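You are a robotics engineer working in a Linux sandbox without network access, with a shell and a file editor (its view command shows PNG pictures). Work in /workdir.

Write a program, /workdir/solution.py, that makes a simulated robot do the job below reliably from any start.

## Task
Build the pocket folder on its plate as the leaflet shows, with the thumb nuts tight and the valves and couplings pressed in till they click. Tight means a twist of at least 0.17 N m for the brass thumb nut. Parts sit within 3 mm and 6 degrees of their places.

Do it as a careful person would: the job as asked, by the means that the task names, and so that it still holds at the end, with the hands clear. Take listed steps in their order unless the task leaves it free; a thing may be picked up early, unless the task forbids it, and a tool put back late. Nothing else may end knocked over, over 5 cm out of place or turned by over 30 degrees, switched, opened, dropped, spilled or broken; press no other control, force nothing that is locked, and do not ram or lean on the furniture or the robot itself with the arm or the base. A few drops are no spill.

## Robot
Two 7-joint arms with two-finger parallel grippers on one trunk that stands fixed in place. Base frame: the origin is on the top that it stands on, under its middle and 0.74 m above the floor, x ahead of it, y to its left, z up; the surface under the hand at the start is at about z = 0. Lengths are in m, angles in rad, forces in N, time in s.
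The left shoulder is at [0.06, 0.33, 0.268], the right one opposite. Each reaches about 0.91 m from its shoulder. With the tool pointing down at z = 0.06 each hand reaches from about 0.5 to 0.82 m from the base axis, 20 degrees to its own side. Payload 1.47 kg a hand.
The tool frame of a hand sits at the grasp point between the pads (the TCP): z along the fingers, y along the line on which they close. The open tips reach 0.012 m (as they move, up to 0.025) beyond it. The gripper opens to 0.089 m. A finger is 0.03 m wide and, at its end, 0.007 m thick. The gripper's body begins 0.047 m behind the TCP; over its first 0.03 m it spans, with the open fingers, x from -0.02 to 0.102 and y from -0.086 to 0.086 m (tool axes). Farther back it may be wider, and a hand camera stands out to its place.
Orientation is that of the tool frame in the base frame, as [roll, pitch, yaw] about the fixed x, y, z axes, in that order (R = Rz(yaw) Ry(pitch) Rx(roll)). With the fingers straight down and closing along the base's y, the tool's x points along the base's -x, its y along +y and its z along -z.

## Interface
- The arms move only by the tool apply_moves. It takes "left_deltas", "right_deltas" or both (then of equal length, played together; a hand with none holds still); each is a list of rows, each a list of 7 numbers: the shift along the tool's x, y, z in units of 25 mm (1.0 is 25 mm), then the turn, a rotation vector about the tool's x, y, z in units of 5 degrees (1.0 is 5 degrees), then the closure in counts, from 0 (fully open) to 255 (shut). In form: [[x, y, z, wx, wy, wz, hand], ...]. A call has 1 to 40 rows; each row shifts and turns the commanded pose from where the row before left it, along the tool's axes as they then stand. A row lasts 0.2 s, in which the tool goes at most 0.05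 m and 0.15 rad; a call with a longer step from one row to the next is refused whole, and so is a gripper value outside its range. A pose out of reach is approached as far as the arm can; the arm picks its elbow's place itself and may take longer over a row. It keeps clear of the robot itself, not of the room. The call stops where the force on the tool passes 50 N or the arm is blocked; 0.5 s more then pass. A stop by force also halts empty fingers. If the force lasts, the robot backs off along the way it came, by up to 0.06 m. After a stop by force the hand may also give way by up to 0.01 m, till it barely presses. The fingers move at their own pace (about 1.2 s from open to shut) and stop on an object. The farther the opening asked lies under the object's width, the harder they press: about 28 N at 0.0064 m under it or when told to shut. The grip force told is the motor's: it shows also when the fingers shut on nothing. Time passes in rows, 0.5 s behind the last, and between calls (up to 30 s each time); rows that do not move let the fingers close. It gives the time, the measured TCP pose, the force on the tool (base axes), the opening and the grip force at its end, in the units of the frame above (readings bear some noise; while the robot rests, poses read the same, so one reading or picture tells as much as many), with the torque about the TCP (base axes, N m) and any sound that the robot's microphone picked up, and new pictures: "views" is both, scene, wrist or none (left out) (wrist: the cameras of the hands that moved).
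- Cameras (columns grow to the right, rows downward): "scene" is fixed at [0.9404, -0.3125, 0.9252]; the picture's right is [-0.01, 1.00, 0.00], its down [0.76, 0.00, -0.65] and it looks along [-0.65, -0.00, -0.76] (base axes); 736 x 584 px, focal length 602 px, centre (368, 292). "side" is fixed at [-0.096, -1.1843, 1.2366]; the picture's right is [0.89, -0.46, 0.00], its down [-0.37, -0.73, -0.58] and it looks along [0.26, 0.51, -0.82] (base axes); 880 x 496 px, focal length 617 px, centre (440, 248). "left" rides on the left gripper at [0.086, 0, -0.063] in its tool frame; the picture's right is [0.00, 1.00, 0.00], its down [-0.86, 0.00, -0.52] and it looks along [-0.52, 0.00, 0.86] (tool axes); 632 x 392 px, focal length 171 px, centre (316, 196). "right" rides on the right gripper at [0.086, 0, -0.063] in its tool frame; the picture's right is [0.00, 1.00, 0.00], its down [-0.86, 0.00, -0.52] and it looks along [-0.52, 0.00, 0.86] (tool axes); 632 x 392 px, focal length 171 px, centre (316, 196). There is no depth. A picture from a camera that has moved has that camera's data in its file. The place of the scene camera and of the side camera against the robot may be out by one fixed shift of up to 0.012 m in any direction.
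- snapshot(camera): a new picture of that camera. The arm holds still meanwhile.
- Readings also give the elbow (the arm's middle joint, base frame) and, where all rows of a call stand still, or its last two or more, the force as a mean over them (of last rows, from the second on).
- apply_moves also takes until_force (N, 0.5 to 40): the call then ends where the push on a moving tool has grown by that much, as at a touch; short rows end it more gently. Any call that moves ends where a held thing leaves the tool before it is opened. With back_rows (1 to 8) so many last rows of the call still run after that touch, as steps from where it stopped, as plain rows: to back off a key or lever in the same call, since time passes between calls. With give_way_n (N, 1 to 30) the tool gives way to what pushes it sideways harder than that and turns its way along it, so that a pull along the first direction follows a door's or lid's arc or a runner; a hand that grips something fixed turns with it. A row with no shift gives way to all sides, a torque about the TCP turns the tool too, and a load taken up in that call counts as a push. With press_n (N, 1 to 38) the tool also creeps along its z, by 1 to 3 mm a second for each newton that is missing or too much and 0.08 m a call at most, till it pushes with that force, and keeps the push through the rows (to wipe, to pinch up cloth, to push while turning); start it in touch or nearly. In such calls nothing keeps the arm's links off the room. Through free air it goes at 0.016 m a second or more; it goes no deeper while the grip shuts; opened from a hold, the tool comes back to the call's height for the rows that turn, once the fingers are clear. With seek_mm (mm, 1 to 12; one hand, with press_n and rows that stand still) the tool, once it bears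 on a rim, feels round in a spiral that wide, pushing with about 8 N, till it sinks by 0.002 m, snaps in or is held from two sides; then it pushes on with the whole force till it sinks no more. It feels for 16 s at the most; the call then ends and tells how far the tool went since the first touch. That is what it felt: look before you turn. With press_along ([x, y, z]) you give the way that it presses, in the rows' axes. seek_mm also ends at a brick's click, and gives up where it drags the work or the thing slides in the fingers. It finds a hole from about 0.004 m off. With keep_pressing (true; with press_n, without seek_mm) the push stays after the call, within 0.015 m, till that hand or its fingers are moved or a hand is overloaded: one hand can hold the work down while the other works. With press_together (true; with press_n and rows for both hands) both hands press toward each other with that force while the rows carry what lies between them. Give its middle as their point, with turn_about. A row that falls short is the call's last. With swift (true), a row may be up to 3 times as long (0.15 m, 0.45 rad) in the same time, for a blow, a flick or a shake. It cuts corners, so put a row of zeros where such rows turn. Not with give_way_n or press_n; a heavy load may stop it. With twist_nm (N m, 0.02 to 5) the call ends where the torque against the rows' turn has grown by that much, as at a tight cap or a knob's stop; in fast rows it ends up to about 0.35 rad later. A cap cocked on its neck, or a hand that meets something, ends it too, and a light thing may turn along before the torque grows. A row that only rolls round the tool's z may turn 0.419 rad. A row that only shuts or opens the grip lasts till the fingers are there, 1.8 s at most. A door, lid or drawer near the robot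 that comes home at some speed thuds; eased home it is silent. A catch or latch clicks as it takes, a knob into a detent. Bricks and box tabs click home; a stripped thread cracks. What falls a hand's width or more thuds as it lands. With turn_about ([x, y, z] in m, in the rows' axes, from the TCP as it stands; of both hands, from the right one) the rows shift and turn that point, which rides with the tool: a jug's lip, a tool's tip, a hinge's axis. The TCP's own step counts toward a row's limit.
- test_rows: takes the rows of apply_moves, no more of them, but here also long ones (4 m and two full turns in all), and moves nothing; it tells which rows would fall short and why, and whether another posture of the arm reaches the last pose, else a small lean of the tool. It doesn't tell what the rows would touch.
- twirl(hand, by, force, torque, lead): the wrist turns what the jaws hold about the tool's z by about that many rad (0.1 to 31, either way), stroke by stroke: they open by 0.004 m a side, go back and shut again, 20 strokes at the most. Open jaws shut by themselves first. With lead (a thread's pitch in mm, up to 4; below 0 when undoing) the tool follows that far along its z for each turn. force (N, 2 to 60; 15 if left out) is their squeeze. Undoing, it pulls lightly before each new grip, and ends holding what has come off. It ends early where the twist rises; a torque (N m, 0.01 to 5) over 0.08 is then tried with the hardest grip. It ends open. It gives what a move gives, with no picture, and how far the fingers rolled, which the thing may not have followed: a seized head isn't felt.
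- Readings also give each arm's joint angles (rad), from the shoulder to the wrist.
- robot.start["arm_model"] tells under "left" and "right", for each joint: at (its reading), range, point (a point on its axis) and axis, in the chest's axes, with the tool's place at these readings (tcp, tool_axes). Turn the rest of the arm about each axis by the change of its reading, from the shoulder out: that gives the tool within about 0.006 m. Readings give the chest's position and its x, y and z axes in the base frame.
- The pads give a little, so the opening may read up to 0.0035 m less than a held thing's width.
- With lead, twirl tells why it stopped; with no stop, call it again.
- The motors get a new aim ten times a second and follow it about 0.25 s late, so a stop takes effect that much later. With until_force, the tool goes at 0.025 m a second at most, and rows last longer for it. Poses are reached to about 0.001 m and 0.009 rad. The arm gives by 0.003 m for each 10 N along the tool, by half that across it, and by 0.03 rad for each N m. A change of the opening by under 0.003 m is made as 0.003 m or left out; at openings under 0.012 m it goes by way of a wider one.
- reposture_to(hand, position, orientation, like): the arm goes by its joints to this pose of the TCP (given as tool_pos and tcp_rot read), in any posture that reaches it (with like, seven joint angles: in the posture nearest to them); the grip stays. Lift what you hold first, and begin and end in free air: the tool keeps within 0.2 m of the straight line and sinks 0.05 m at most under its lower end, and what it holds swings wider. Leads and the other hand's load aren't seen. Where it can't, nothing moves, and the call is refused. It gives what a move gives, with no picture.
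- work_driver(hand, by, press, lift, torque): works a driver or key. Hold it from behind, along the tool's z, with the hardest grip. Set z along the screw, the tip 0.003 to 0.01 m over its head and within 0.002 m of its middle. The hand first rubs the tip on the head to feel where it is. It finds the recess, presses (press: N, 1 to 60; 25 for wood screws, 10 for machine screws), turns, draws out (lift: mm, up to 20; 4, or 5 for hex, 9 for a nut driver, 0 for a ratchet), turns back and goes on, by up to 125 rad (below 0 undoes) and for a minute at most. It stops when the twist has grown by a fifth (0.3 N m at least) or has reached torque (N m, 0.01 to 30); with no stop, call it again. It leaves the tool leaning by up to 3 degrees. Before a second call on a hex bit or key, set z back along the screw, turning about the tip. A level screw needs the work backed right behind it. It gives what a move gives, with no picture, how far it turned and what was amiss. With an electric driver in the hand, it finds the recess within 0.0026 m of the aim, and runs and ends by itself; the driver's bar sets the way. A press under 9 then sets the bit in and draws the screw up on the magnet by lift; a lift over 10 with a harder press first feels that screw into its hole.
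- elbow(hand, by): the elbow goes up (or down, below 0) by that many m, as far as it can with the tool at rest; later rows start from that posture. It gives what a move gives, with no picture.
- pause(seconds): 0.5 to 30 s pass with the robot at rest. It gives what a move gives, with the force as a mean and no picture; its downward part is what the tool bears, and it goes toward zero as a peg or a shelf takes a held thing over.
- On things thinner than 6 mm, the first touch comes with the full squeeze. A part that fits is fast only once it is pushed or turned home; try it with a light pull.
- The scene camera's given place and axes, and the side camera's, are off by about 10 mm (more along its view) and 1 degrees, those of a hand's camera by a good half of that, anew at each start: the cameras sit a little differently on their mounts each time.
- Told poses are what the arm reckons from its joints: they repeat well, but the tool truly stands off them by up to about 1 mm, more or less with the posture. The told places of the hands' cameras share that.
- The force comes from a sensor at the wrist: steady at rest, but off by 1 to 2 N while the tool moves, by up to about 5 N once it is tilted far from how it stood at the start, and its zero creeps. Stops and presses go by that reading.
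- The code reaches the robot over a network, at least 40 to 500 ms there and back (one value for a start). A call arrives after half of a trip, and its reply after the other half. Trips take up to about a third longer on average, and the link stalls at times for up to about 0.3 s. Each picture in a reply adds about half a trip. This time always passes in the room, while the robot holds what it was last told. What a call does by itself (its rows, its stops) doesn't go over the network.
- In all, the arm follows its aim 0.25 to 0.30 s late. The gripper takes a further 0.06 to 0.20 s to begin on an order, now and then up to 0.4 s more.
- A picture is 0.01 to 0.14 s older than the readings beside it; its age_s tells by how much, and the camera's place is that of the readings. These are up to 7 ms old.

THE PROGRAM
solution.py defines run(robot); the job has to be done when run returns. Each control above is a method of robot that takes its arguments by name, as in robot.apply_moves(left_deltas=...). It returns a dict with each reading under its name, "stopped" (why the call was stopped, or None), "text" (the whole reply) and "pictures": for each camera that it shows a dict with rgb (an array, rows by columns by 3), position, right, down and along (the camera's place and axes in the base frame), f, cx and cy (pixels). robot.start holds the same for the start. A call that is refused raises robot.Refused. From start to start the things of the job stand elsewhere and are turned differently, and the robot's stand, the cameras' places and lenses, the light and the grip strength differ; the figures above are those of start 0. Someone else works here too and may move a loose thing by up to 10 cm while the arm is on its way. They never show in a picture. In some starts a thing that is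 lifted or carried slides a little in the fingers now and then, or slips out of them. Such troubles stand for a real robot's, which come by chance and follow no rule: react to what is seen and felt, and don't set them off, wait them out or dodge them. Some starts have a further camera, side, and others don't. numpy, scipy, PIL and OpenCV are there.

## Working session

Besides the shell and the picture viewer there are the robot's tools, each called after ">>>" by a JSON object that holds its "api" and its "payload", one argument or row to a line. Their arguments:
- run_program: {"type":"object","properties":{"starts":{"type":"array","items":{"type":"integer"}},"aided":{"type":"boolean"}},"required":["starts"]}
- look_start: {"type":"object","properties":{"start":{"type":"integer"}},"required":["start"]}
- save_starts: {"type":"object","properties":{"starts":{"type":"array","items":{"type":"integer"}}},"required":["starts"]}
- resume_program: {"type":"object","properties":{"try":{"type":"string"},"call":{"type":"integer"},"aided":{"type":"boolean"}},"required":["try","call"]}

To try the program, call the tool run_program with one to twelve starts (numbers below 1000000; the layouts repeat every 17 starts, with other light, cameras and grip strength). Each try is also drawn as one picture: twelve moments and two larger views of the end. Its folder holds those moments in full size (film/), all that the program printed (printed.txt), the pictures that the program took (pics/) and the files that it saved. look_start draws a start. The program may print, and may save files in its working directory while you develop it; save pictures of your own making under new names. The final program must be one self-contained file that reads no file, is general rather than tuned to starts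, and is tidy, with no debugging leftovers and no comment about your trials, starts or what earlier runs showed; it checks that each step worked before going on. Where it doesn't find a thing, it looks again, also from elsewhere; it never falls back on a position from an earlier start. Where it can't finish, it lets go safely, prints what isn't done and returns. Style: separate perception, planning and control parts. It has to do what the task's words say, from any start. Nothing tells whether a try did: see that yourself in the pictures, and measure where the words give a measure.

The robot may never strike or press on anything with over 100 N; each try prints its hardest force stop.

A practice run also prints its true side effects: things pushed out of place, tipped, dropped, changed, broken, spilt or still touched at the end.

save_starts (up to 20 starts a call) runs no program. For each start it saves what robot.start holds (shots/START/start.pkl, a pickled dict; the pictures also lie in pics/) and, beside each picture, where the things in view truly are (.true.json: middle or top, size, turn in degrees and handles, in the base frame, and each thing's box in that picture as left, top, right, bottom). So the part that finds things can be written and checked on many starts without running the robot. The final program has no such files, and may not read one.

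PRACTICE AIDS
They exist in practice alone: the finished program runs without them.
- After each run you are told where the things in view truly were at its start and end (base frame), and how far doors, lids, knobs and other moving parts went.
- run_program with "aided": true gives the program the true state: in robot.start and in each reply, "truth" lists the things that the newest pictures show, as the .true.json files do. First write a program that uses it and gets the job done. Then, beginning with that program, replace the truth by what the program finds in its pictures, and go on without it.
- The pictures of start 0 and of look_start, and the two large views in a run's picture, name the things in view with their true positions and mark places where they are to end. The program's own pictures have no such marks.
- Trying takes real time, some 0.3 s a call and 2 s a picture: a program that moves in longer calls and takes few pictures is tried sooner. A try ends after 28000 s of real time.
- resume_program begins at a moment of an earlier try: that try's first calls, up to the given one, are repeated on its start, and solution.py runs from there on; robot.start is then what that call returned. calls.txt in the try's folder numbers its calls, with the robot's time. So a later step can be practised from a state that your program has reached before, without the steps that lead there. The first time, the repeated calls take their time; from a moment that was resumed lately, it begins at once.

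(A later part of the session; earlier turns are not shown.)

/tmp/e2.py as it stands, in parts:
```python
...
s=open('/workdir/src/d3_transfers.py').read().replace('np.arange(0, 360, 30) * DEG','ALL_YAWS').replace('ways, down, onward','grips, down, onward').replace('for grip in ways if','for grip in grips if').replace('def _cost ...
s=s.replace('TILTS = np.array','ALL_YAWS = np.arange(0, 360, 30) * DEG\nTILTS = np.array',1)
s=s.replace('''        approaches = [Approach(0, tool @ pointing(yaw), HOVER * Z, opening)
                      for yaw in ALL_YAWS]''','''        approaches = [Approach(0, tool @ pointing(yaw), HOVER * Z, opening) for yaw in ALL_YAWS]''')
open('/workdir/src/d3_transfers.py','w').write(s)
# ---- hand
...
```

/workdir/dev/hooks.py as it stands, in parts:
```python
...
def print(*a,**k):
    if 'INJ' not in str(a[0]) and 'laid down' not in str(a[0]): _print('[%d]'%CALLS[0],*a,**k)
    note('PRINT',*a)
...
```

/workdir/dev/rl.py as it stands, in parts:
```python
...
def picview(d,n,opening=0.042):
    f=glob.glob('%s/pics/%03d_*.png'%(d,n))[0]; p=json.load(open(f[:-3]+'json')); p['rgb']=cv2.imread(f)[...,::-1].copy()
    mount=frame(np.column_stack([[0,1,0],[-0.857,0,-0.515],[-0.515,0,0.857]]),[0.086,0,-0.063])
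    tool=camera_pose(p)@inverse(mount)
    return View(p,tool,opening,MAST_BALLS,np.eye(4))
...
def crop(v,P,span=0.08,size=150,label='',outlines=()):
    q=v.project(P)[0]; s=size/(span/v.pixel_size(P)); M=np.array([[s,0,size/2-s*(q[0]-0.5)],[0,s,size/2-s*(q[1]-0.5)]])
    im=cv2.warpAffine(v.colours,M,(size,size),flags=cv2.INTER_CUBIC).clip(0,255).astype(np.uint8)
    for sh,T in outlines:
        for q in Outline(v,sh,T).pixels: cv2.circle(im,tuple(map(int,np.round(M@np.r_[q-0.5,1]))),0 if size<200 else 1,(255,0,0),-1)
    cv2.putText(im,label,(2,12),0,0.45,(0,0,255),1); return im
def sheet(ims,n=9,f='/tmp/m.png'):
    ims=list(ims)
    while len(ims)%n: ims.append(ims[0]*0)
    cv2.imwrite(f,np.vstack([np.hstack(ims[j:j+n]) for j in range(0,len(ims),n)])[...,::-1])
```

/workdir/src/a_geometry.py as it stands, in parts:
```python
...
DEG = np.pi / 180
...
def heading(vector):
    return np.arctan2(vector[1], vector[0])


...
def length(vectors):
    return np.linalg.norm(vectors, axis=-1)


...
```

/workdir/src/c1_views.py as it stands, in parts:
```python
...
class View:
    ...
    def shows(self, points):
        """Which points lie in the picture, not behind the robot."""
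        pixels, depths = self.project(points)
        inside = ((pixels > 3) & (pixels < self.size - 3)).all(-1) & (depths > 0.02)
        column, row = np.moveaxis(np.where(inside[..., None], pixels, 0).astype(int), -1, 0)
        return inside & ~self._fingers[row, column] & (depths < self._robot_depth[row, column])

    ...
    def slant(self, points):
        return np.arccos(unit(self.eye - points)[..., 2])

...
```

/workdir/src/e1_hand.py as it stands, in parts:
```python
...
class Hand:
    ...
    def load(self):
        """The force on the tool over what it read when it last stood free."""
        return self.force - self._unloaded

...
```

>>> {"api": "run_program", "payload": {
  "starts": [211,216,217,218,219,220,221,222,223,224,225,226]
}}

```text
start 211: the program ran to its end; ended at 1987 s after 1072 calls; force stops 0; side effects: none; picture: runs/054_start211/film.png
truly, at the start (base frame, m): pocket template middle [0.432, 0.645, 0.013], turned -171.0 degrees; long folding bar middle [0.19, 0.769, 0.014], turned 160.0 degrees; air cylinder middle [0.29, -0.037, 0.015], turned 106.0 degrees; short folding bar middle [0.34, 0.808, 0.014], turned -31.0 degrees; air cylinder middle [0.153, -0.207, 0.015], turned -100.0 degrees; short folding bar middle [0.292, 0.705, 0.014], turned 147.0 degrees; air cylinder middle [0.332, -0.106, 0.015], turned -102.0 degrees; long folding bar middle [0.103, 0.537, 0.014], turned -66.0 degrees; air cylinder middle [0.434, -0.142, 0.015], turned 172.0 degrees; air manifold middle [0.29, 0.589, 0.011], turned 93.0 degrees; brass thumb nut middle [0.136, 0.182, 0.007], turned -65.0 degrees; throttle valve middle [0.075, 0.072, 0.007], turned 96.0 degrees; brass thumb nut middle [0.207, -0.149,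 0.007], turned 56.0 degrees; throttle valve middle [0.314, 0.051, 0.007], turned 142.0 degrees; brass thumb nut middle [0.145, -0.093, 0.007], turned 89.0 degrees; throttle valve middle [0.045, 0.2, 0.007], turned 176.0 degrees
truly, at the end (base frame, m): pocket template middle [0.344, 0.3, 0.027], turned -90.0 degrees; long folding bar middle [0.358, 0.381, 0.028], turned 3.0 degrees; air cylinder middle [0.24, 0.245, 0.029], turned 117.0 degrees; short folding bar middle [0.274, 0.262, 0.028], turned 117.0 degrees; air cylinder middle [0.355, 0.18, 0.029], turned 177.0 degrees; short folding bar middle [0.274, 0.338, 0.028], turned 63.0 degrees; air cylinder middle [0.24, 0.354, 0.029], turned 63.0 degrees; long folding bar middle [0.358, 0.219, 0.028], turned 176.0 degrees; air cylinder middle [0.356, 0.419, 0.029], turned 3.0 degrees; air manifold middle [0.449, 0.301, 0.025], turned -90.0 degrees; brass thumb nut middle [0.354, 0.45, 0.051], turned 141.0 degrees; throttle valve middle [0.242, 0.353, 0.051], turned 0.0 degrees; brass thumb nut middle [0.212, 0.231, 0.051], turned 137.0 degrees; throttle valve middle [0.356, 0.417, 0.051], turned 0.0 degrees; brass thumb nut middle [0.212, 0.369, 0.051], turned 0.0 degrees; throttle valve middle [0.242, 0.246, 0.051], turned -28.0 degrees
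The folder is built.

start 216: the program ran to its end; ended at 2159 s after 1214 calls; force stops 0; side effects: none; picture: runs/054_start216/film.png
truly, at the start (base frame, m): pocket template middle [0.435, 0.56, 0.013], turned -38.0 degrees; long folding bar middle [0.018, 0.512, 0.014], turned -80.0 degrees; air cylinder middle [0.327, -0.171, 0.015], turned -8.0 degrees; short folding bar middle [0.246, 0.696, 0.014], turned 145.0 degrees; air cylinder middle [0.096, 0.0, 0.015], turned 9.0 degrees; short folding bar middle [0.119, 0.491, 0.014], turned 173.0 degrees; air cylinder middle [0.285, -0.065, 0.015], turned 86.0 degrees; long folding bar middle [0.529, 0.782, 0.014], turned 144.0 degrees; air cylinder middle [0.246, -0.181, 0.015], turned 40.0 degrees; air manifold middle [0.311, 0.815, 0.011], turned 65.0 degrees; brass thumb nut middle [0.397, -0.114, 0.007], turned 96.0 degrees; throttle valve middle [0.517, 0.058, 0.007], turned 57.0 degrees; brass thumb nut middle [0.106, 0.24, 0.007], turned 129.0 degrees; throttle valve middle [0.467, -0.125, 0.007], turned -38.0 degrees; brass thumb nut middle [0.176, -0.012, 0.007], turned -116.0 degrees; throttle valve middle [0.208, 0.03, 0.007], turned -143.0 degrees
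truly, at the end (base frame, m): pocket template middle [0.344, 0.299, 0.027], turned -90.0 degrees; long folding bar middle [0.359, 0.219, 0.028], turned 177.0 degrees; air cylinder middle [0.239, 0.244, 0.029], turned 117.0 degrees; short folding bar middle [0.274, 0.339, 0.028], turned 63.0 degrees; air cylinder middle [0.357, 0.181, 0.029], turned 177.0 degrees; short folding bar middle [0.273, 0.262, 0.028], turned 117.0 degrees; air cylinder middle [0.356, 0.419, 0.029], turned 3.0 degrees; long folding bar middle [0.358, 0.381, 0.028], turned 3.0 degrees; air cylinder middle [0.24, 0.355, 0.029], turned 64.0 degrees; air manifold middle [0.449, 0.301, 0.025], turned -90.0 degrees; brass thumb nut middle [0.212, 0.231, 0.051], turned -123.0 degrees; throttle valve middle [0.357, 0.184, 0.051], turned 67.0 degrees; brass thumb nut middle [0.354, 0.15, 0.051], turned 150.0 degrees; throttle valve middle [0.357, 0.418, 0.051], turned -93.0 degrees; brass thumb nut middle [0.354, 0.45, 0.051], turned 0.0 degrees; throttle valve middle [0.242, 0.354, 0.052], turned -71.0 degrees
cylinder: the left hand met something on its way
cylinder: it doesn't lie where it was seen
red coupling: the left arm found no way
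The folder is built.

start 217: the program ran to its end; ended at 2620 s after 1107 calls; force stops 0; side effects: none; picture: runs/054_start217/film.png
truly, at the start (base frame, m): pocket template middle [0.444, 0.46, 0.013], turned -86.0 degrees; long folding bar middle [0.031, 0.156, 0.014], turned 75.0 degrees; air cylinder middle [0.284, -0.212, 0.015], turned -16.0 degrees; short folding bar middle [0.283, 0.392, 0.014], turned 54.0 degrees; air cylinder middle [0.504, -0.413, 0.015], turned 111.0 degrees; short folding bar middle [0.266, 0.494, 0.014], turned -119.0 degrees; air cylinder middle [0.575, -0.248, 0.015], turned -114.0 degrees; long folding bar middle [0.464, 0.342, 0.014], turned -162.0 degrees; air cylinder middle [0.334, -0.321, 0.015], turned -87.0 degrees; air manifold middle [0.298, 0.628, 0.011], turned 170.0 degrees; brass thumb nut middle [0.125, 0.213, 0.007], turned -132.0 degrees; throttle valve middle [0.116, -0.22, 0.007], turned -119.0 degrees; brass thumb nut middle [0.301, -0.473, 0.007], turned -10.0 degrees; throttle valve middle [0.107, -0.084, 0.007], turned 8.0 degrees; brass thumb nut middle [0.221, -0.275, 0.007], turned -75.0 degrees; throttle valve middle [0.185, -0.426, 0.007], turned -102.0 degrees
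truly, at the end (base frame, m): pocket template middle [0.344, 0.1, 0.027], turned -90.0 degrees; long folding bar middle [0.359, 0.019, 0.028], turned 177.0 degrees; air cylinder middle [0.24, 0.044, 0.029], turned 117.0 degrees; short folding bar middle [0.274, 0.062, 0.028], turned 116.0 degrees; air cylinder middle [0.24, 0.155, 0.029], turned 64.0 degrees; short folding bar middle [0.274, 0.138, 0.028], turned 63.0 degrees; air cylinder middle [0.356, 0.219, 0.029], turned 3.0 degrees; long folding bar middle [0.358, 0.181, 0.028], turned 3.0 degrees; air cylinder middle [0.357, -0.02, 0.029], turned 176.0 degrees; air manifold middle [0.448, 0.1, 0.025], turned -90.0 degrees; brass thumb nut middle [0.354, -0.05, 0.051], turned -136.0 degrees; throttle valve middle [0.357, -0.017, 0.051], turned 105.0 degrees; brass thumb nut middle [0.212, 0.169, 0.051], turned -12.0 degrees; throttle valve middle [0.242, 0.046, 0.052], turned 0.0 degrees; brass thumb nut middle [0.354, 0.25, 0.051], turned 14.0 degrees; throttle valve middle [0.242, 0.154, 0.052], turned -17.0 degrees
long bar: it doesn't lie where it was seen
The folder is built.

start 218: the program ran to its end; ended at 2147 s after 1125 calls; force stops 0; side effects: none; picture: runs/054_start218/film.png
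truly, at the start (base frame, m): pocket template middle [0.37, 0.479, 0.013], turned -4.0 degrees; long folding bar middle [0.261, 0.725, 0.014], turned -14.0 degrees; air cylinder middle [0.035, -0.142, 0.015], turned -31.0 degrees; short folding bar middle [0.377, 0.622, 0.014], turned -177.0 degrees; air cylinder middle [0.321, -0.119, 0.015], turned -170.0 degrees; short folding bar middle [0.231, 0.574, 0.014], turned -32.0 degrees; air cylinder middle [0.229, -0.117, 0.015], turned -140.0 degrees; long folding bar middle [0.089, 0.53, 0.014], turned -157.0 degrees; air cylinder middle [0.609, -0.072, 0.015], turned -159.0 degrees; air manifold middle [0.49, 0.608, 0.011], turned 8.0 degrees; brass thumb nut middle [0.133, 0.251, 0.007], turned -101.0 degrees; throttle valve middle [0.137, -0.082, 0.007], turned 127.0 degrees; brass thumb nut middle [0.124, -0.229, 0.007], turned 9.0 degrees; throttle valve middle [0.349, -0.23, 0.007], turned -141.0 degrees; brass thumb nut middle [0.295, -0.293, 0.007], turned 143.0 degrees; throttle valve middle [0.28, -0.044, 0.007], turned -68.0 degrees
truly, at the end (base frame, m): pocket template middle [0.345, 0.199, 0.027], turned -90.0 degrees; long folding bar middle [0.358, 0.28, 0.028], turned 3.0 degrees; air cylinder middle [0.356, 0.08, 0.029], turned 177.0 degrees; short folding bar middle [0.274, 0.238, 0.028], turned 64.0 degrees; air cylinder middle [0.239, 0.255, 0.029], turned 63.0 degrees; short folding bar middle [0.274, 0.161, 0.028], turned 117.0 degrees; air cylinder middle [0.356, 0.319, 0.029], turned 3.0 degrees; long folding bar middle [0.358, 0.119, 0.028], turned 177.0 degrees; air cylinder middle [0.24, 0.145, 0.029], turned 117.0 degrees; air manifold middle [0.448, 0.201, 0.025], turned -90.0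 degrees; brass thumb nut middle [0.354, 0.05, 0.051], turned -22.0 degrees; throttle valve middle [0.357, 0.083, 0.051], turned 54.0 degrees; brass thumb nut middle [0.212, 0.131, 0.051], turned -91.0 degrees; throttle valve middle [0.241, 0.254, 0.051], turned -151.0 degrees; brass thumb nut middle [0.354, 0.35, 0.051], turned -155.0 degrees; throttle valve middle [0.356, 0.317, 0.051], turned -77.0 degrees
valve: it doesn't lie where it was seen
The folder is built.

start 219: the program ran to its end; ended at 2020 s after 1125 calls; force stops 0; side effects: none; picture: runs/054_start219/film.png
truly, at the start (base frame, m): pocket template middle [0.411, 0.444, 0.013], turned 31.0 degrees; long folding bar middle [0.238, 0.421, 0.014], turned -168.0 degrees; air cylinder middle [0.08, 0.089, 0.015], turned 140.0 degrees; short folding bar middle [0.151, 0.529, 0.014], turned 82.0 degrees; air cylinder middle [0.104, -0.057, 0.015], turned -82.0 degrees; short folding bar middle [0.419, 0.624, 0.014], turned 180.0 degrees; air cylinder middle [0.289, -0.209, 0.015], turned -9.0 degrees; long folding bar middle [0.237, 0.654, 0.014], turned -110.0 degrees; air cylinder middle [0.46, -0.295, 0.015], turned 42.0 degrees; air manifold middle [0.422, 0.571, 0.011], turned 3.0 degrees; brass thumb nut middle [0.207, -0.068, 0.007], turned -136.0 degrees; throttle valve middle [0.326, -0.094, 0.007], turned 113.0 degrees; brass thumb nut middle [0.376, -0.094, 0.007], turned -22.0 degrees; throttle valve middle [0.531, -0.157, 0.007], turned -54.0 degrees; brass thumb nut middle [0.257, -0.295, 0.007], turned 98.0 degrees; throttle valve middle [0.352, -0.159, 0.007], turned 88.0 degrees
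truly, at the end (base frame, m): pocket template middle [0.343, 0.149, 0.027], turned -90.0 degrees; long folding bar middle [0.358, 0.069, 0.028], turned 177.0 degrees; air cylinder middle [0.356, 0.031, 0.029], turned 177.0 degrees; short folding bar middle [0.274, 0.112, 0.028], turned 116.0 degrees; air cylinder middle [0.24, 0.094, 0.029], turned 117.0 degrees; short folding bar middle [0.274, 0.188, 0.028], turned 63.0 degrees; air cylinder middle [0.356, 0.269, 0.029], turned 3.0 degrees; long folding bar middle [0.357, 0.23, 0.028], turned 3.0 degrees; air cylinder middle [0.24, 0.206, 0.029], turned 63.0 degrees; air manifold middle [0.449, 0.149, 0.025], turned -90.0 degrees; brass thumb nut middle [0.354, 0.3, 0.051], turned -108.0 degrees; throttle valve middle [0.356, 0.266, 0.051], turned -61.0 degrees; brass thumb nut middle [0.212, 0.219, 0.051], turned -157.0 degrees; throttle valve middle [0.242, 0.095, 0.051], turned 35.0 degrees; brass thumb nut middle [0.354, 0.0, 0.051], turned 89.0 degrees; throttle valve middle [0.242, 0.205, 0.051], turned 0.0 degrees
valve: it has been laid down and must be looked at anew
valve: it has been laid down and must be looked at anew
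valve: the left hand met something on its way
The folder is built.

start 220: the program ran to its end; ended at 2243 s after 1250 calls; force stops 0; side effects: none; picture: runs/054_start220/film.png
truly, at the start (base frame, m): pocket template middle [0.445, 0.446, 0.013], turned 93.0 degrees; long folding bar middle [0.173, 0.436, 0.014], turned 17.0 degrees; air cylinder middle [0.02, -0.115, 0.015], turned -90.0 degrees; short folding bar middle [0.262, 0.664, 0.014], turned -18.0 degrees; air cylinder middle [0.245, -0.156, 0.015], turned 94.0 degrees; short folding bar middle [0.091, 0.153, 0.014], turned 162.0 degrees; air cylinder middle [0.097, 0.054, 0.015], turned -147.0 degrees; long folding bar middle [0.293, 0.439, 0.014], turned -18.0 degrees; air cylinder middle [0.255, -0.335, 0.015], turned -51.0 degrees; air manifold middle [0.419, 0.624, 0.011], turned -59.0 degrees; brass thumb nut middle [0.152, -0.127, 0.007], turned 22.0 degrees; throttle valve middle [0.401, -0.302, 0.007], turned 162.0 degrees; brass thumb nut middle [0.375, -0.155, 0.007], turned 7.0 degrees; throttle valve middle [0.363, -0.235, 0.007], turned 154.0 degrees; brass thumb nut middle [0.29, -0.098, 0.007], turned -38.0 degrees; throttle valve middle [0.22, -0.244, 0.007], turned -166.0 degrees
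truly, at the end (base frame, m): pocket template middle [0.344, 0.15, 0.027], turned -90.0 degrees; long folding bar middle [0.358, 0.069, 0.028], turned 177.0 degrees; air cylinder middle [0.24, 0.094, 0.029], turned 117.0 degrees; short folding bar middle [0.274, 0.112, 0.028], turned 116.0 degrees; air cylinder middle [0.355, 0.27, 0.029], turned 4.0 degrees; short folding bar middle [0.273, 0.189, 0.028], turned 64.0 degrees; air cylinder middle [0.356, 0.03, 0.029], turned 177.0 degrees; long folding bar middle [0.358, 0.231, 0.028], turned 3.0 degrees; air cylinder middle [0.24, 0.206, 0.029], turned 63.0 degrees; air manifold middle [0.449, 0.15, 0.025], turned -90.0 degrees; brass thumb nut middle [0.212, 0.219, 0.051], turned -161.0 degrees; throttle valve middle [0.242, 0.095, 0.051], turned 27.0 degrees; brass thumb nut middle [0.354, 0.3, 0.051], turned 150.0 degrees; throttle valve middle [0.356, 0.268, 0.051], turned -113.0 degrees; brass thumb nut middle [0.354, 0.0, 0.051], turned -152.0 degrees; throttle valve middle [0.242, 0.205, 0.051], turned -33.0 degrees
long bar: it doesn't lie where it was seen
thumb nut: the thumb nut slipped out of the fingers
valve: the valve slipped out of the fingers
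The folder is built.

start 221: the program ran to its end; ended at 1954 s after 1067 calls; force stops 0; side effects: none; picture: runs/054_start221/film.png
truly, at the start (base frame, m): pocket template middle [0.391, 0.017, 0.013], turned 21.0 degrees; long folding bar middle [0.064, -0.148, 0.014], turned -103.0 degrees; air cylinder middle [0.233, -0.559, 0.015], turned -174.0 degrees; short folding bar middle [0.255, 0.103, 0.014], turned -95.0 degrees; air cylinder middle [0.117, -0.537, 0.015], turned -94.0 degrees; short folding bar middle [0.119, 0.012, 0.014], turned 76.0 degrees; air cylinder middle [0.337, -0.756, 0.015], turned -90.0 degrees; long folding bar middle [0.225, -0.017, 0.014], turned 122.0 degrees; air cylinder middle [0.123, -0.838, 0.015], turned 15.0 degrees; air manifold middle [0.428, 0.191, 0.011], turned 0.0 degrees; brass thumb nut middle [0.113, -0.406, 0.007], turned 101.0 degrees; throttle valve middle [0.524, -0.49, 0.007], turned 128.0 degrees; brass thumb nut middle [0.418, -0.721, 0.007], turned 70.0 degrees; throttle valve middle [0.132, -0.627, 0.007], turned -134.0 degrees; brass thumb nut middle [0.31, -0.632, 0.007], turned 118.0 degrees; throttle valve middle [0.152, -0.763, 0.007], turned -122.0 degrees
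truly, at the end (base frame, m): pocket template middle [0.344, -0.301, 0.027], turned -90.0 degrees; long folding bar middle [0.357, -0.381, 0.028], turned 177.0 degrees; air cylinder middle [0.24, -0.355, 0.029], turned 117.0 degrees; short folding bar middle [0.275, -0.262, 0.028], turned 64.0 degrees; air cylinder middle [0.355, -0.42, 0.029], turned 176.0 degrees; short folding bar middle [0.274, -0.338, 0.028], turned 117.0 degrees; air cylinder middle [0.357, -0.18, 0.029], turned 4.0 degrees; long folding bar middle [0.359, -0.219, 0.028], turned 4.0 degrees; air cylinder middle [0.24, -0.245, 0.029], turned 64.0 degrees; air manifold middle [0.449, -0.299, 0.025], turned -90.0 degrees; brass thumb nut middle [0.354, -0.45, 0.051], turned 179.0 degrees; throttle valve middle [0.355, -0.418, 0.051], turned 53.0 degrees; brass thumb nut middle [0.212, -0.231, 0.051], turned -83.0 degrees; throttle valve middle [0.357, -0.183, 0.051], turned -42.0 degrees; brass thumb nut middle [0.354, -0.15, 0.051], turned -102.0 degrees; throttle valve middle [0.242, -0.246, 0.051], turned -35.0 degrees
template: the template slipped out of the fingers
valve: the valve slipped out of the fingers
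The folder is built.

start 222: the program ran to its end; ended at 2485 s after 1350 calls; force stops 0; side effects: none; picture: runs/054_start222/film.png
truly, at the start (base frame, m): pocket template middle [0.371, -0.018, 0.013], turned 40.0 degrees; long folding bar middle [0.197, -0.022, 0.014], turned 137.0 degrees; air cylinder middle [0.183, -0.839, 0.015], turned 16.0 degrees; short folding bar middle [0.165, 0.079, 0.014], turned -20.0 degrees; air cylinder middle [0.353, -0.802, 0.015], turned 101.0 degrees; short folding bar middle [0.109, -0.221, 0.014], turned -40.0 degrees; air cylinder middle [0.143, -0.464, 0.015], turned 81.0 degrees; long folding bar middle [0.441, 0.239, 0.014], turned -95.0 degrees; air cylinder middle [0.539, -0.723, 0.015], turned 77.0 degrees; air manifold middle [0.319, 0.148, 0.011], turned 39.0 degrees; brass thumb nut middle [0.518, -0.478, 0.007], turned 23.0 degrees; throttle valve middle [0.145, -0.616, 0.007], turned -56.0 degrees; brass thumb nut middle [0.233, -0.53, 0.007], turned -47.0 degrees; throttle valve middle [0.328, -0.588, 0.007], turned 69.0 degrees; brass thumb nut middle [0.215, -0.638, 0.007], turned 49.0 degrees; throttle valve middle [0.548, -0.609, 0.007], turned -46.0 degrees
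truly, at the end (base frame, m): pocket template middle [0.345, -0.299, 0.027], turned -90.0 degrees; long folding bar middle [0.358, -0.219, 0.028], turned 3.0 degrees; air cylinder middle [0.24, -0.355, 0.029], turned 117.0 degrees; short folding bar middle [0.275, -0.262, 0.028], turned 63.0 degrees; air cylinder middle [0.356, -0.181, 0.029], turned 3.0 degrees; short folding bar middle [0.274, -0.338, 0.028], turned 116.0 degrees; air cylinder middle [0.357, -0.42, 0.029], turned 177.0 degrees; long folding bar middle [0.359, -0.381, 0.028], turned 177.0 degrees; air cylinder middle [0.24, -0.245, 0.029], turned 63.0 degrees; air manifold middle [0.449, -0.299, 0.025], turned -90.0 degrees; brass thumb nut middle [0.212, -0.369, 0.051], turned -108.0 degrees; throttle valve middle [0.356, -0.183, 0.051], turned -27.0 degrees; brass thumb nut middle [0.354, -0.15, 0.051], turned 70.0 degrees; throttle valve middle [0.242, -0.353, 0.052], turned -12.0 degrees; brass thumb nut middle [0.212, -0.231, 0.051], turned -8.0 degrees; throttle valve middle [0.357, -0.418, 0.051], turned 31.0 degrees
template: the template slipped out of the fingers
short bar: the short bar slipped out of the fingers
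short bar: it has been laid down and must be looked at anew
short bar: the fingers shut to 15.2 mm, not 22.0 mm
cylinder: the cylinder slipped out of the fingers
cylinder: it has been laid down and must be looked at anew
cylinder: it has been laid down and must be looked at anew
valve: the valve slipped out of the fingers
valve: it gives way sideways instead of going in
it has been laid down and must be looked at anew
The folder is built.

start 223: the program ran to its end; ended at 4774 s after 2683 calls; force stops 0; side effects: pf valve3 is still touched; picture: runs/054_start223/film.png
truly, at the start (base frame, m): pocket template middle [0.642, 0.349, 0.013], turned -8.0 degrees; long folding bar middle [0.487, 0.434, 0.014], turned -86.0 degrees; air cylinder middle [0.179, 0.319, 0.015], turned 140.0 degrees; short folding bar middle [0.585, 0.479, 0.014], turned -152.0 degrees; air cylinder middle [0.154, 0.078, 0.015], turned 43.0 degrees; short folding bar middle [0.239, 0.469, 0.014], turned 40.0 degrees; air cylinder middle [-0.169, 0.029, 0.015], turned -132.0 degrees; long folding bar middle [0.316, 0.587, 0.014], turned -119.0 degrees; air cylinder middle [0.002, 0.167, 0.015], turned -125.0 degrees; air manifold middle [0.524, 0.614, 0.011], turned -38.0 degrees; brass thumb nut middle [0.051, -0.067, 0.007], turned -167.0 degrees; throttle valve middle [0.147, -0.002, 0.007], turned -68.0 degrees; brass thumb nut middle [0.117, -0.034, 0.007], turned -145.0 degrees; throttle valve middle [-0.037, -0.105, 0.007], turned -128.0 degrees; brass thumb nut middle [0.098, 0.251, 0.007], turned -43.0 degrees; throttle valve middle [0.207, 0.006, 0.007], turned -25.0 degrees
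truly, at the end (base frame, m): pocket template middle [0.385, 0.181, 0.027], turned -135.0 degrees; long folding bar middle [0.452, 0.228, 0.028], turned -42.0 degrees; air cylinder middle [0.309, 0.088, 0.029], turned 132.0 degrees; short folding bar middle [0.362, 0.257, 0.028], turned 19.0 degrees; air cylinder middle [0.477, 0.257, 0.029], turned -42.0 degrees; short folding bar middle [0.308, 0.204, 0.028], turned 71.0 degrees; air cylinder middle [0.272, 0.216, 0.029], turned 72.0 degrees; long folding bar middle [0.337, 0.113, 0.028], turned 132.0 degrees; air cylinder middle [0.349, 0.293, 0.029], turned 19.0 degrees; air manifold middle [0.524, 0.614, 0.011], turned -38.0 degrees; brass thumb nut middle [0.243, 0.225, 0.051], turned -158.0 degrees; throttle valve middle [0.275, 0.215, 0.051], turned 152.0 degrees; brass thumb nut middle [0.34, 0.323, 0.051], turned -92.0 degrees; throttle valve middle [0.35, 0.291, 0.051], turned -14.0 degrees; brass thumb nut middle [0.286, 0.068, 0.051], turned -153.0 degrees; throttle valve middle [0.475, 0.255, 0.051], turned -40.0 degrees
template: the template slipped out of the fingers
long bar: the long bar slipped out of the fingers
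short bar: the short bar slipped out of the fingers
cylinder: the cylinder slipped out of the fingers
thumb nut: the left hand fell short of its goal
thumb nut: the left hand fell short of its goal
thumb nut: the left hand fell short of its goal
thumb nut: the left hand fell short of its goal
thumb nut: the left hand fell short of its goal
valve: the valve slipped out of the fingers
no view: the right arm found no way
valve: it has been laid down and must be looked at anew
valve: the valve slipped out of the fingers
valve: the valve slipped out of the fingers
valve: the valve slipped out of the fingers
no view: the left arm found no way
no view: the right arm found no way
Stopped: no valve was found that can be taken.
Not done: valve 4, the manifold, the red coupling, the green coupling.

start 224: the program ran to its end; ended at 2280 s after 1165 calls; force stops 0; side effects: none; picture: runs/054_start224/film.png
truly, at the start (base frame, m): pocket template middle [0.564, 0.542, 0.013], turned 70.0 degrees; long folding bar middle [0.029, 0.591, 0.014], turned -89.0 degrees; air cylinder middle [0.207, -0.118, 0.015], turned -65.0 degrees; short folding bar middle [0.225, 0.597, 0.014], turned -107.0 degrees; air cylinder middle [0.253, -0.289, 0.015], turned -13.0 degrees; short folding bar middle [0.003, 0.432, 0.014], turned -132.0 degrees; air cylinder middle [0.403, -0.308, 0.015], turned 141.0 degrees; long folding bar middle [0.384, 0.512, 0.014], turned -20.0 degrees; air cylinder middle [0.568, -0.088, 0.015], turned 95.0 degrees; air manifold middle [0.328, 0.692, 0.011], turned -161.0 degrees; brass thumb nut middle [0.196, -0.236, 0.007], turned 167.0 degrees; throttle valve middle [0.354, -0.213, 0.007], turned -57.0 degrees; brass thumb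 nut middle [0.183, -0.041, 0.007], turned -113.0 degrees; throttle valve middle [0.439, -0.015, 0.007], turned -6.0 degrees; brass thumb nut middle [0.086, 0.028, 0.007], turned 16.0 degrees; throttle valve middle [0.297, -0.204, 0.007], turned 145.0 degrees
truly, at the end (base frame, m): pocket template middle [0.344, 0.199, 0.027], turned -90.0 degrees; long folding bar middle [0.358, 0.119, 0.028], turned 177.0 degrees; air cylinder middle [0.355, 0.319, 0.029], turned 3.0 degrees; short folding bar middle [0.274, 0.238, 0.028], turned 63.0 degrees; air cylinder middle [0.355, 0.081, 0.029], turned 177.0 degrees; short folding bar middle [0.273, 0.162, 0.028], turned 117.0 degrees; air cylinder middle [0.24, 0.255, 0.029], turned 63.0 degrees; long folding bar middle [0.358, 0.281, 0.028], turned 3.0 degrees; air cylinder middle [0.239, 0.144, 0.029], turned 117.0 degrees; air manifold middle [0.448, 0.2, 0.025], turned -90.0 degrees; brass thumb nut middle [0.212, 0.131, 0.051], turned 7.0 degrees; throttle valve middle [0.355, 0.317, 0.051], turned -81.0 degrees; brass thumb nut middle [0.354, 0.35, 0.051], turned -51.0 degrees; throttle valve middle [0.355, 0.084, 0.052], turned -2.0 degrees; brass thumb nut middle [0.354, 0.05, 0.051], turned 76.0 degrees; throttle valve middle [0.242, 0.254, 0.052], turned -16.0 degrees
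cylinder: it doesn't lie where it was seen
valve: it is held the wrong way round
valve: it has been laid down and must be looked at anew
green coupling: it has been laid down and must be looked at anew
The folder is built.

start 225: the program ran to its end; ended at 2086 s after 1089 calls; force stops 0; side effects: none; picture: runs/054_start225/film.png
truly, at the start (base frame, m): pocket template middle [0.447, 0.594, 0.013], turned -159.0 degrees; long folding bar middle [0.094, 0.476, 0.014], turned -98.0 degrees; air cylinder middle [0.215, -0.061, 0.015], turned 91.0 degrees; short folding bar middle [0.099, 0.652, 0.014], turned -27.0 degrees; air cylinder middle [0.501, 0.212, 0.015], turned -94.0 degrees; short folding bar middle [0.311, 0.802, 0.014], turned -173.0 degrees; air cylinder middle [0.278, 0.089, 0.015], turned 120.0 degrees; long folding bar middle [0.213, 0.71, 0.014], turned -95.0 degrees; air cylinder middle [0.474, -0.178, 0.015], turned -170.0 degrees; air manifold middle [0.472, 0.791, 0.011], turned -99.0 degrees; brass thumb nut middle [0.088, -0.115, 0.007], turned 16.0 degrees; throttle valve middle [0.609, 0.031, 0.007], turned -74.0 degrees; brass thumb nut middle [0.131, 0.166, 0.007], turned -114.0 degrees; throttle valve middle [0.518, 0.159, 0.007], turned -167.0 degrees; brass thumb nut middle [0.176, -0.229, 0.007], turned 152.0 degrees; throttle valve middle [0.155, 0.024, 0.007], turned -110.0 degrees
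truly, at the end (base frame, m): pocket template middle [0.344, 0.3, 0.027], turned -90.0 degrees; long folding bar middle [0.359, 0.219, 0.028], turned 177.0 degrees; air cylinder middle [0.357, 0.419, 0.029], turned 3.0 degrees; short folding bar middle [0.274, 0.262, 0.028], turned 116.0 degrees; air cylinder middle [0.24, 0.355, 0.029], turned 63.0 degrees; short folding bar middle [0.274, 0.338, 0.028], turned 63.0 degrees; air cylinder middle [0.356, 0.181, 0.029], turned 177.0 degrees; long folding bar middle [0.358, 0.381, 0.028], turned 3.0 degrees; air cylinder middle [0.24, 0.245, 0.029], turned 117.0 degrees; air manifold middle [0.448, 0.3, 0.025], turned -90.0 degrees; brass thumb nut middle [0.212, 0.231, 0.051], turned 120.0 degrees; throttle valve middle [0.356, 0.183, 0.052], turned 69.0 degrees; brass thumb nut middle [0.354, 0.45, 0.051], turned 156.0 degrees; throttle valve middle [0.241, 0.247, 0.051], turned -26.0 degrees; brass thumb nut middle [0.354, 0.15, 0.051], turned -88.0 degrees; throttle valve middle [0.242, 0.353, 0.051], turned -37.0 degrees
red coupling: it has been laid down and must be looked at anew
The folder is built.

start 226: the program ran to its end; ended at 2629 s after 1360 calls; force stops 0; side effects: none; picture: runs/054_start226/film.png
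truly, at the start (base frame, m): pocket template middle [0.439, 0.035, 0.013], turned 27.0 degrees; long folding bar middle [0.091, -0.041, 0.014], turned 102.0 degrees; air cylinder middle [0.133, -0.67, 0.015], turned 22.0 degrees; short folding bar middle [0.264, 0.02, 0.014], turned 105.0 degrees; air cylinder middle [0.322, -0.57, 0.015], turned -120.0 degrees; short folding bar middle [0.103, 0.078, 0.014], turned -23.0 degrees; air cylinder middle [0.323, -0.716, 0.015], turned 162.0 degrees; long folding bar middle [0.267, 0.095, 0.014], turned 172.0 degrees; air cylinder middle [0.228, -0.85, 0.015], turned 92.0 degrees; air manifold middle [0.376, 0.204, 0.011], turned -178.0 degrees; brass thumb nut middle [0.086, -0.418, 0.007], turned -32.0 degrees; throttle valve middle [0.526, -0.586, 0.007], turned 172.0 degrees; brass thumb nut middle [0.119, -0.54, 0.007], turned -118.0 degrees; throttle valve middle [0.246, -0.781, 0.007], turned 165.0 degrees; brass thumb nut middle [0.149, -0.468, 0.007], turned -161.0 degrees; throttle valve middle [0.41, -0.505, 0.007], turned -117.0 degrees
truly, at the end (base frame, m): pocket template middle [0.344, -0.301, 0.027], turned -90.0 degrees; long folding bar middle [0.358, -0.382, 0.028], turned 177.0 degrees; air cylinder middle [0.355, -0.42, 0.029], turned 177.0 degrees; short folding bar middle [0.274, -0.263, 0.028], turned 63.0 degrees; air cylinder middle [0.239, -0.356, 0.029], turned 116.0 degrees; short folding bar middle [0.274, -0.338, 0.028], turned 117.0 degrees; air cylinder middle [0.24, -0.246, 0.029], turned 63.0 degrees; long folding bar middle [0.358, -0.219, 0.028], turned 4.0 degrees; air cylinder middle [0.355, -0.18, 0.029], turned 3.0 degrees; air manifold middle [0.449, -0.3, 0.025],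 turned -90.0 degrees; brass thumb nut middle [0.212, -0.369, 0.051], turned 16.0 degrees; throttle valve middle [0.242, -0.355, 0.051], turned -24.0 degrees; brass thumb nut middle [0.354, -0.45, 0.051], turned -178.0 degrees; throttle valve middle [0.355, -0.182, 0.051], turned -37.0 degrees; brass thumb nut middle [0.212, -0.231, 0.051], turned 178.0 degrees; throttle valve middle [0.355, -0.418, 0.051], turned -131.0 degrees
long bar: the long bar slipped out of the fingers
valve: the valve slipped out of the fingers
valve: the valve slipped out of the fingers
valve: it doesn't lie where it was seen
green coupling: the green coupling slipped out of the fingers
The folder is built.
```

View /workdir/runs/054_start223/film.png

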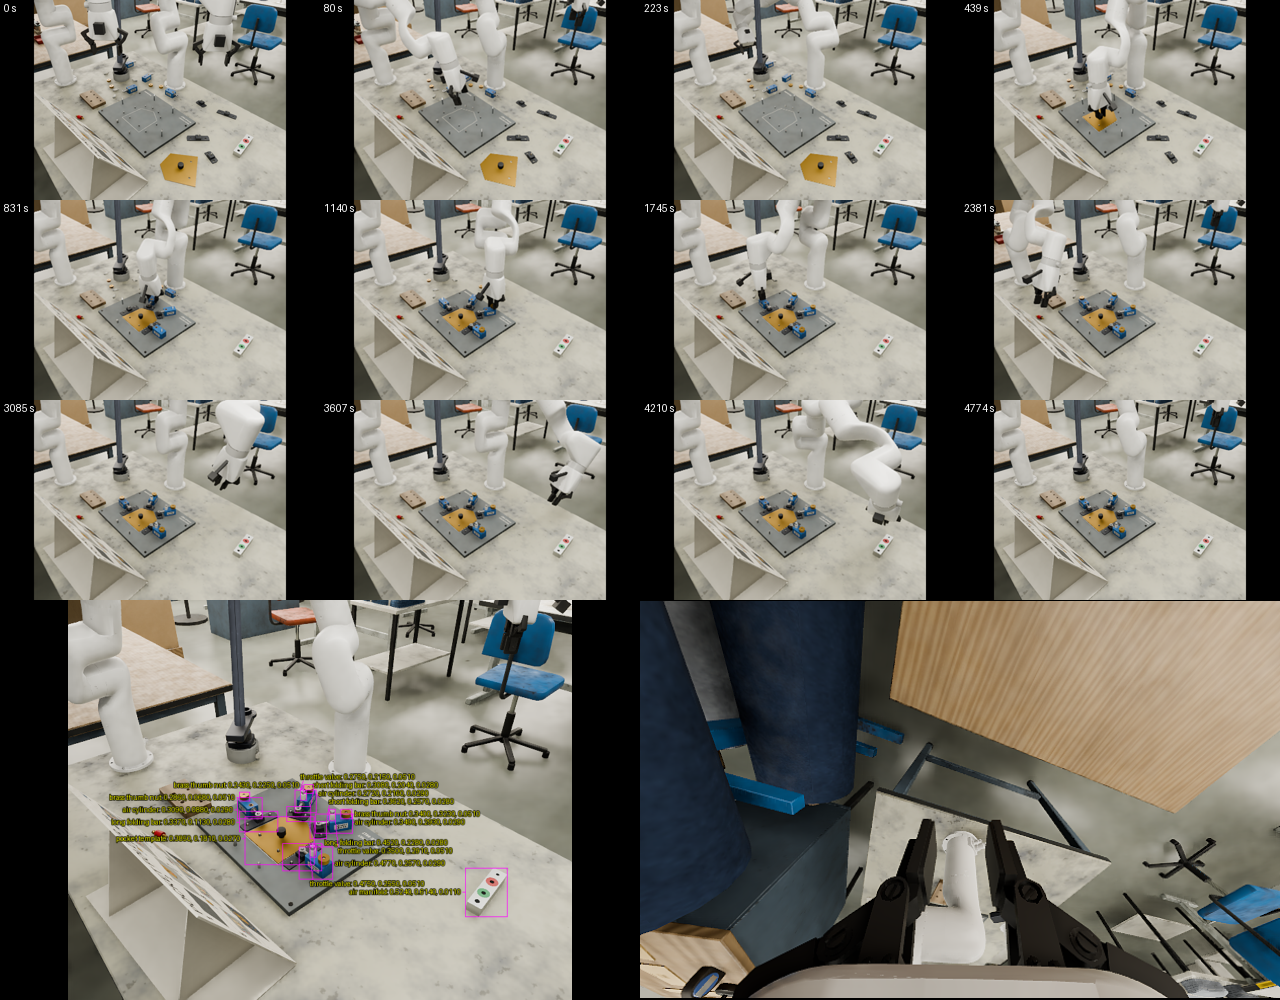

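```bash
cd /workdir; cat > dev/ends.py <<'EOF'
# crops the plate out of the last film moment of each try
import sys,glob,cv2,numpy as np
ims=[]
for d in sorted(glob.glob('/workdir/runs/%s_start*'%sys.argv[1])):
    fs=sorted(glob.glob(d+'/film/*.png')); im=cv2.imread(fs[-1]); first=cv2.imread(fs[0])
    b,g,r=im.astype(int).transpose(2,0,1)
    new=np.abs(im.astype(int)-first).max(2)>40
    m=cv2.GaussianBlur((new&(r-b>45)&(g-b>20)).astype(np.float32),None,18); y,x=np.unravel_index(m.argmax(),m.shape); sc=1.75
    c=cv2.warpAffine(im,np.array([[sc,0,210-sc*x],[0,sc,180-sc*y]]),(420,340),flags=cv2.INTER_CUBIC)
    cv2.putText(c,d[-3:],(4,18),0,0.6,(0,0,255),2); ims.append(c)
while len(ims)%4: ims.append(ims[0]*0)
cv2.imwrite('/tmp/m.png',np.vstack([np.hstack(ims[j:j+4]) for j in range(0,len(ims),4)]))
EOF
python dev/ends.py 054; cat > /tmp/a.py <<'EOF'
import glob,json,numpy as np
out=[]
fs=sorted(glob.glob('/workdir/runs/054_start223/pics/*.json'),key=lambda f:int(f.split('/')[-1].split('_')[0]))
for f in fs:
    n=int(f.split('/')[-1].split('_')[0])
    if n<1250: continue
    p=json.load(open(f)); e=np.array(p['position']); a=np.array(p['along']); s=e-a*e[2]/a[2]
    out.append('%d%s(%.2f,%.2f h%.2f)'%(n,f.split('_')[-1][0],s[0],s[1],e[2]))
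print(len(out),' '.join(out[:130]))
EOF
python /tmp/a.py
```

```text
256 1252l(0.49,0.26 h0.20) 1255l(0.46,0.23 h0.20) 1258l(0.56,0.60 h0.22) 1261l(0.26,0.17 h0.22) 1264l(0.27,0.19 h0.22) 1267l(0.24,0.21 h0.20) 1270l(0.28,0.18 h0.17) 1273l(0.28,0.17 h0.17) 1276l(0.31,0.17 h0.17) 1281l(0.02,0.05 h0.20) 1285l(0.76,0.40 h0.25) 1289l(0.77,0.18 h0.23) 1292l(0.48,0.84 h0.25) 1307r(0.48,-0.08 h0.25) 1310r(0.04,-0.40 h0.29) 1313r(0.20,-0.52 h0.23) 1331r(-0.36,0.04 h0.25) 1339l(-0.21,0.33 h0.15) 1342l(-0.04,0.32 h0.23) 1347l(0.25,0.12 h0.15) 1351l(0.15,-0.01 h0.13) 1360l(0.37,0.56 h0.13) 1365l(0.37,0.56 h0.13) 1369l(0.35,0.56 h0.19) 1372l(0.36,0.56 h0.19) 1376l(0.36,0.56 h0.19) 1380l(0.35,0.57 h0.17) 1391l(0.45,0.48 h0.21) 1394l(0.52,0.27 h0.17) 1397l(0.50,0.29 h0.17) 1400l(0.50,0.28 h0.17) 1403l(0.34,0.32 h0.20) 1406l(0.35,0.30 h0.20) 1409l(0.37,0.35 h0.20) 1412l(0.45,0.48 h0.21) 1415l(0.49,0.42 h0.19) 1418l(0.49,0.41 h0.19) 1421l(0.50,0.41 h0.19) 1425l(0.20,0.01 h0.13) 1434l(0.36,0.56 h0.13) 1439l(0.36,0.56 h0.21) 1442l(0.35,0.57 h0.19) 1445l(0.35,0.58 h0.19) 1448l(0.35,0.57 h0.19) 1453l(0.35,0.58 h0.17) 1464l(0.47,0.37 h0.12) 1483l(-0.04,-0.11 h0.17) 1493l(0.34,0.57 h0.16) 1498l(0.34,0.57 h0.16) 1503l(0.35,0.56 h0.17) 1512l(0.43,0.40 h0.21) 1516l(0.52,0.55 h0.19) 1519l(0.52,0.55 h0.19) 1522l(0.51,0.55 h0.19) 1527l(0.52,0.55 h0.17) 1536l(0.31,0.40 h0.12) 1556l(0.50,0.42 h0.13) 1564l(0.36,0.57 h0.13) 1569l(0.36,0.57 h0.13) 1574l(0.35,0.57 h0.17) 1583l(0.17,0.25 h0.12) 1606l(0.44,0.34 h0.15) 1609l(0.56,0.72 h0.25) 1613l(0.08,0.28 h0.23) 1617l(-0.06,0.02 h0.23) 1623l(0.40,0.12 h0.25) 1627l(0.76,0.40 h0.25) 1631l(0.79,0.17 h0.23) 1641r(0.20,-0.08 h0.25) 1658l(-0.16,0.08 h0.25) 1665l(0.68,0.56 h0.25) 1669l(0.20,0.60 h0.25) 1673l(0.28,0.04 h0.25) 1676l(0.00,0.00 h0.23) 1682l(-0.00,0.36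 h0.23) 1687r(0.16,-0.40 h0.25) 1690r(0.48,-0.24 h0.25) 1706r(0.00,-0.32 h0.23) 1713l(0.32,0.08 h0.25) 1716l(0.44,0.56 h0.25) 1719l(0.56,0.80 h0.25) 1725l(0.04,0.32 h0.23) 1731l(0.72,0.32 h0.25) 1737l(-0.12,0.08 h0.25) 1741l(0.12,0.44 h0.25) 1744l(0.76,0.60 h0.25) 1754r(0.00,-0.08 h0.23) 1766r(0.48,0.04 h0.25) 1770r(0.28,-0.32 h0.25) 1773r(0.48,-0.24 h0.25) 1777r(-0.04,-0.28 h0.25) 1784l(0.44,0.84 h0.25) 1788l(-0.16,0.24 h0.25) 1793l(0.40,0.52 h0.20) 1796l(0.56,0.76 h0.20) 1800l(0.16,0.24 h0.20) 1803l(0.21,-0.07 h0.15) 1807l(0.72,0.40 h0.20) 1810l(0.40,0.12 h0.20) 1960l(0.04,0.40 h0.23) 1964l(-0.18,0.35 h0.15) 1969l(0.36,0.72 h0.20) 1974l(-0.08,-0.00 h0.23) 1981l(0.76,0.60 h0.20) 1985l(0.48,0.20 h0.20) 1992l(-0.20,0.12 h0.20) 2008r(0.48,-0.08 h0.20) 2012r(0.20,-0.28 h0.20) 2028r(0.00,-0.32 h0.23) 2042r(0.28,-0.12 h0.20) 2045r(0.04,0.04 h0.23) 2059r(-0.32,0.04 h0.20) 2072l(0.64,0.08 h0.24) 2075l(0.64,0.48 h0.20) 2080l(0.04,0.28 h0.23) 2085l(0.80,0.20 h0.23) 2089l(0.36,0.56 h0.21) 2093l(0.36,0.56 h0.21) 2096l(0.32,0.37 h0.18) 2099l(0.32,0.38 h0.18) 2102l(0.31,0.36 h0.17) 2105l(0.35,0.38 h0.17) 2108l(0.37,0.38 h0.17) 2111l(0.34,0.40 h0.17) 2115l(0.20,0.24 h0.22) 2118l(0.68,0.44 h0.22) 2122l(0.48,0.20 h0.22) 2125l(0.60,0.80 h0.22) 2128l(0.79,0.60 h0.22) 2131l(0.79,0.60 h0.22)
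```

View /tmp/m.png

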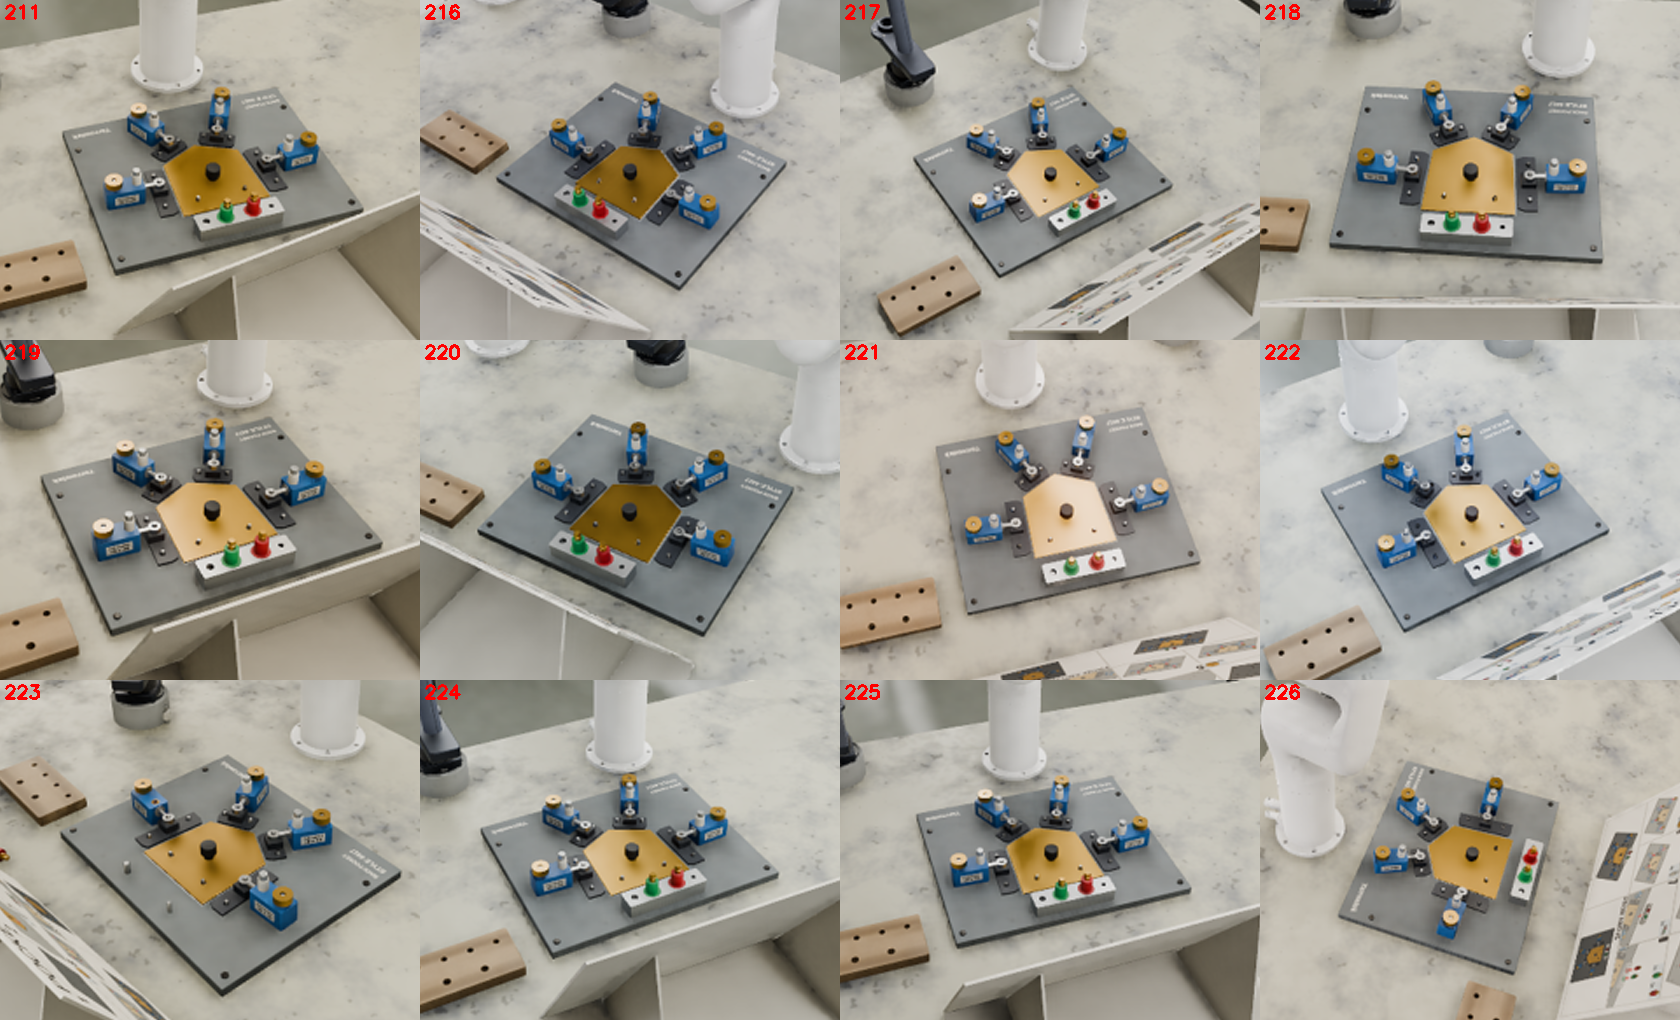

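```bash
cd /workdir && cat > /tmp/a.py <<'EOF'
exec(open('/workdir/dev/rl.py').read())
d='/workdir/runs/054_start223'
ns=sorted(int(f.split('/')[-1].split('_')[0]) for f in glob.glob(d+'/pics/*.json'))
V=[(n,picview(d,n,0.04)) for n in ns if n>1590]
ims=[]
for P in (np.array([0,0,0.01]),np.array([0.06,0.33,0.01]),np.array([0.06,-0.33,0.01])):
    best={}
    for n,v in V:
        if v.shows(P[None])[0] and v.slant(P)<62*DEG:
            k=int((heading(v.eye-P)%(2*np.pi))/(np.pi/3)); s=length(v.eye-P)
            if k not in best or s<best[k][0]: best[k]=(s,n,v)
    row=[crop(v,P,0.26,280,'%d'%n) for s,n,v in best.values()]
    ims+=row+[row[0]*0]*(6-len(row))
sheet(ims,6)
EOF
OMP_NUM_THREADS=1 python /tmp/a.py
```

```text
Traceback (most recent call last):
  File "/tmp/a.py", line 13, in <module>
    ims+=row+[row[0]*0]*(6-len(row))
              ~~~^^^
IndexError: list index out of range
```

View /tmp/m.png

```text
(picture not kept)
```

```bash
cd /workdir && sed -i 's/if v.shows(P\[None\])\[0\] and/if v.shows((P+0.08*unit((v.eye-P)*(1,1,0)))[None])[0] and/; s/\[row\[0\]\*0\]/[np.zeros((280,280,3),np.uint8)]/' /tmp/a.py && OMP_NUM_THREADS=1 python /tmp/a.py && cp /tmp/m.png /tmp/feet.png
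```

```text
(no output)
```

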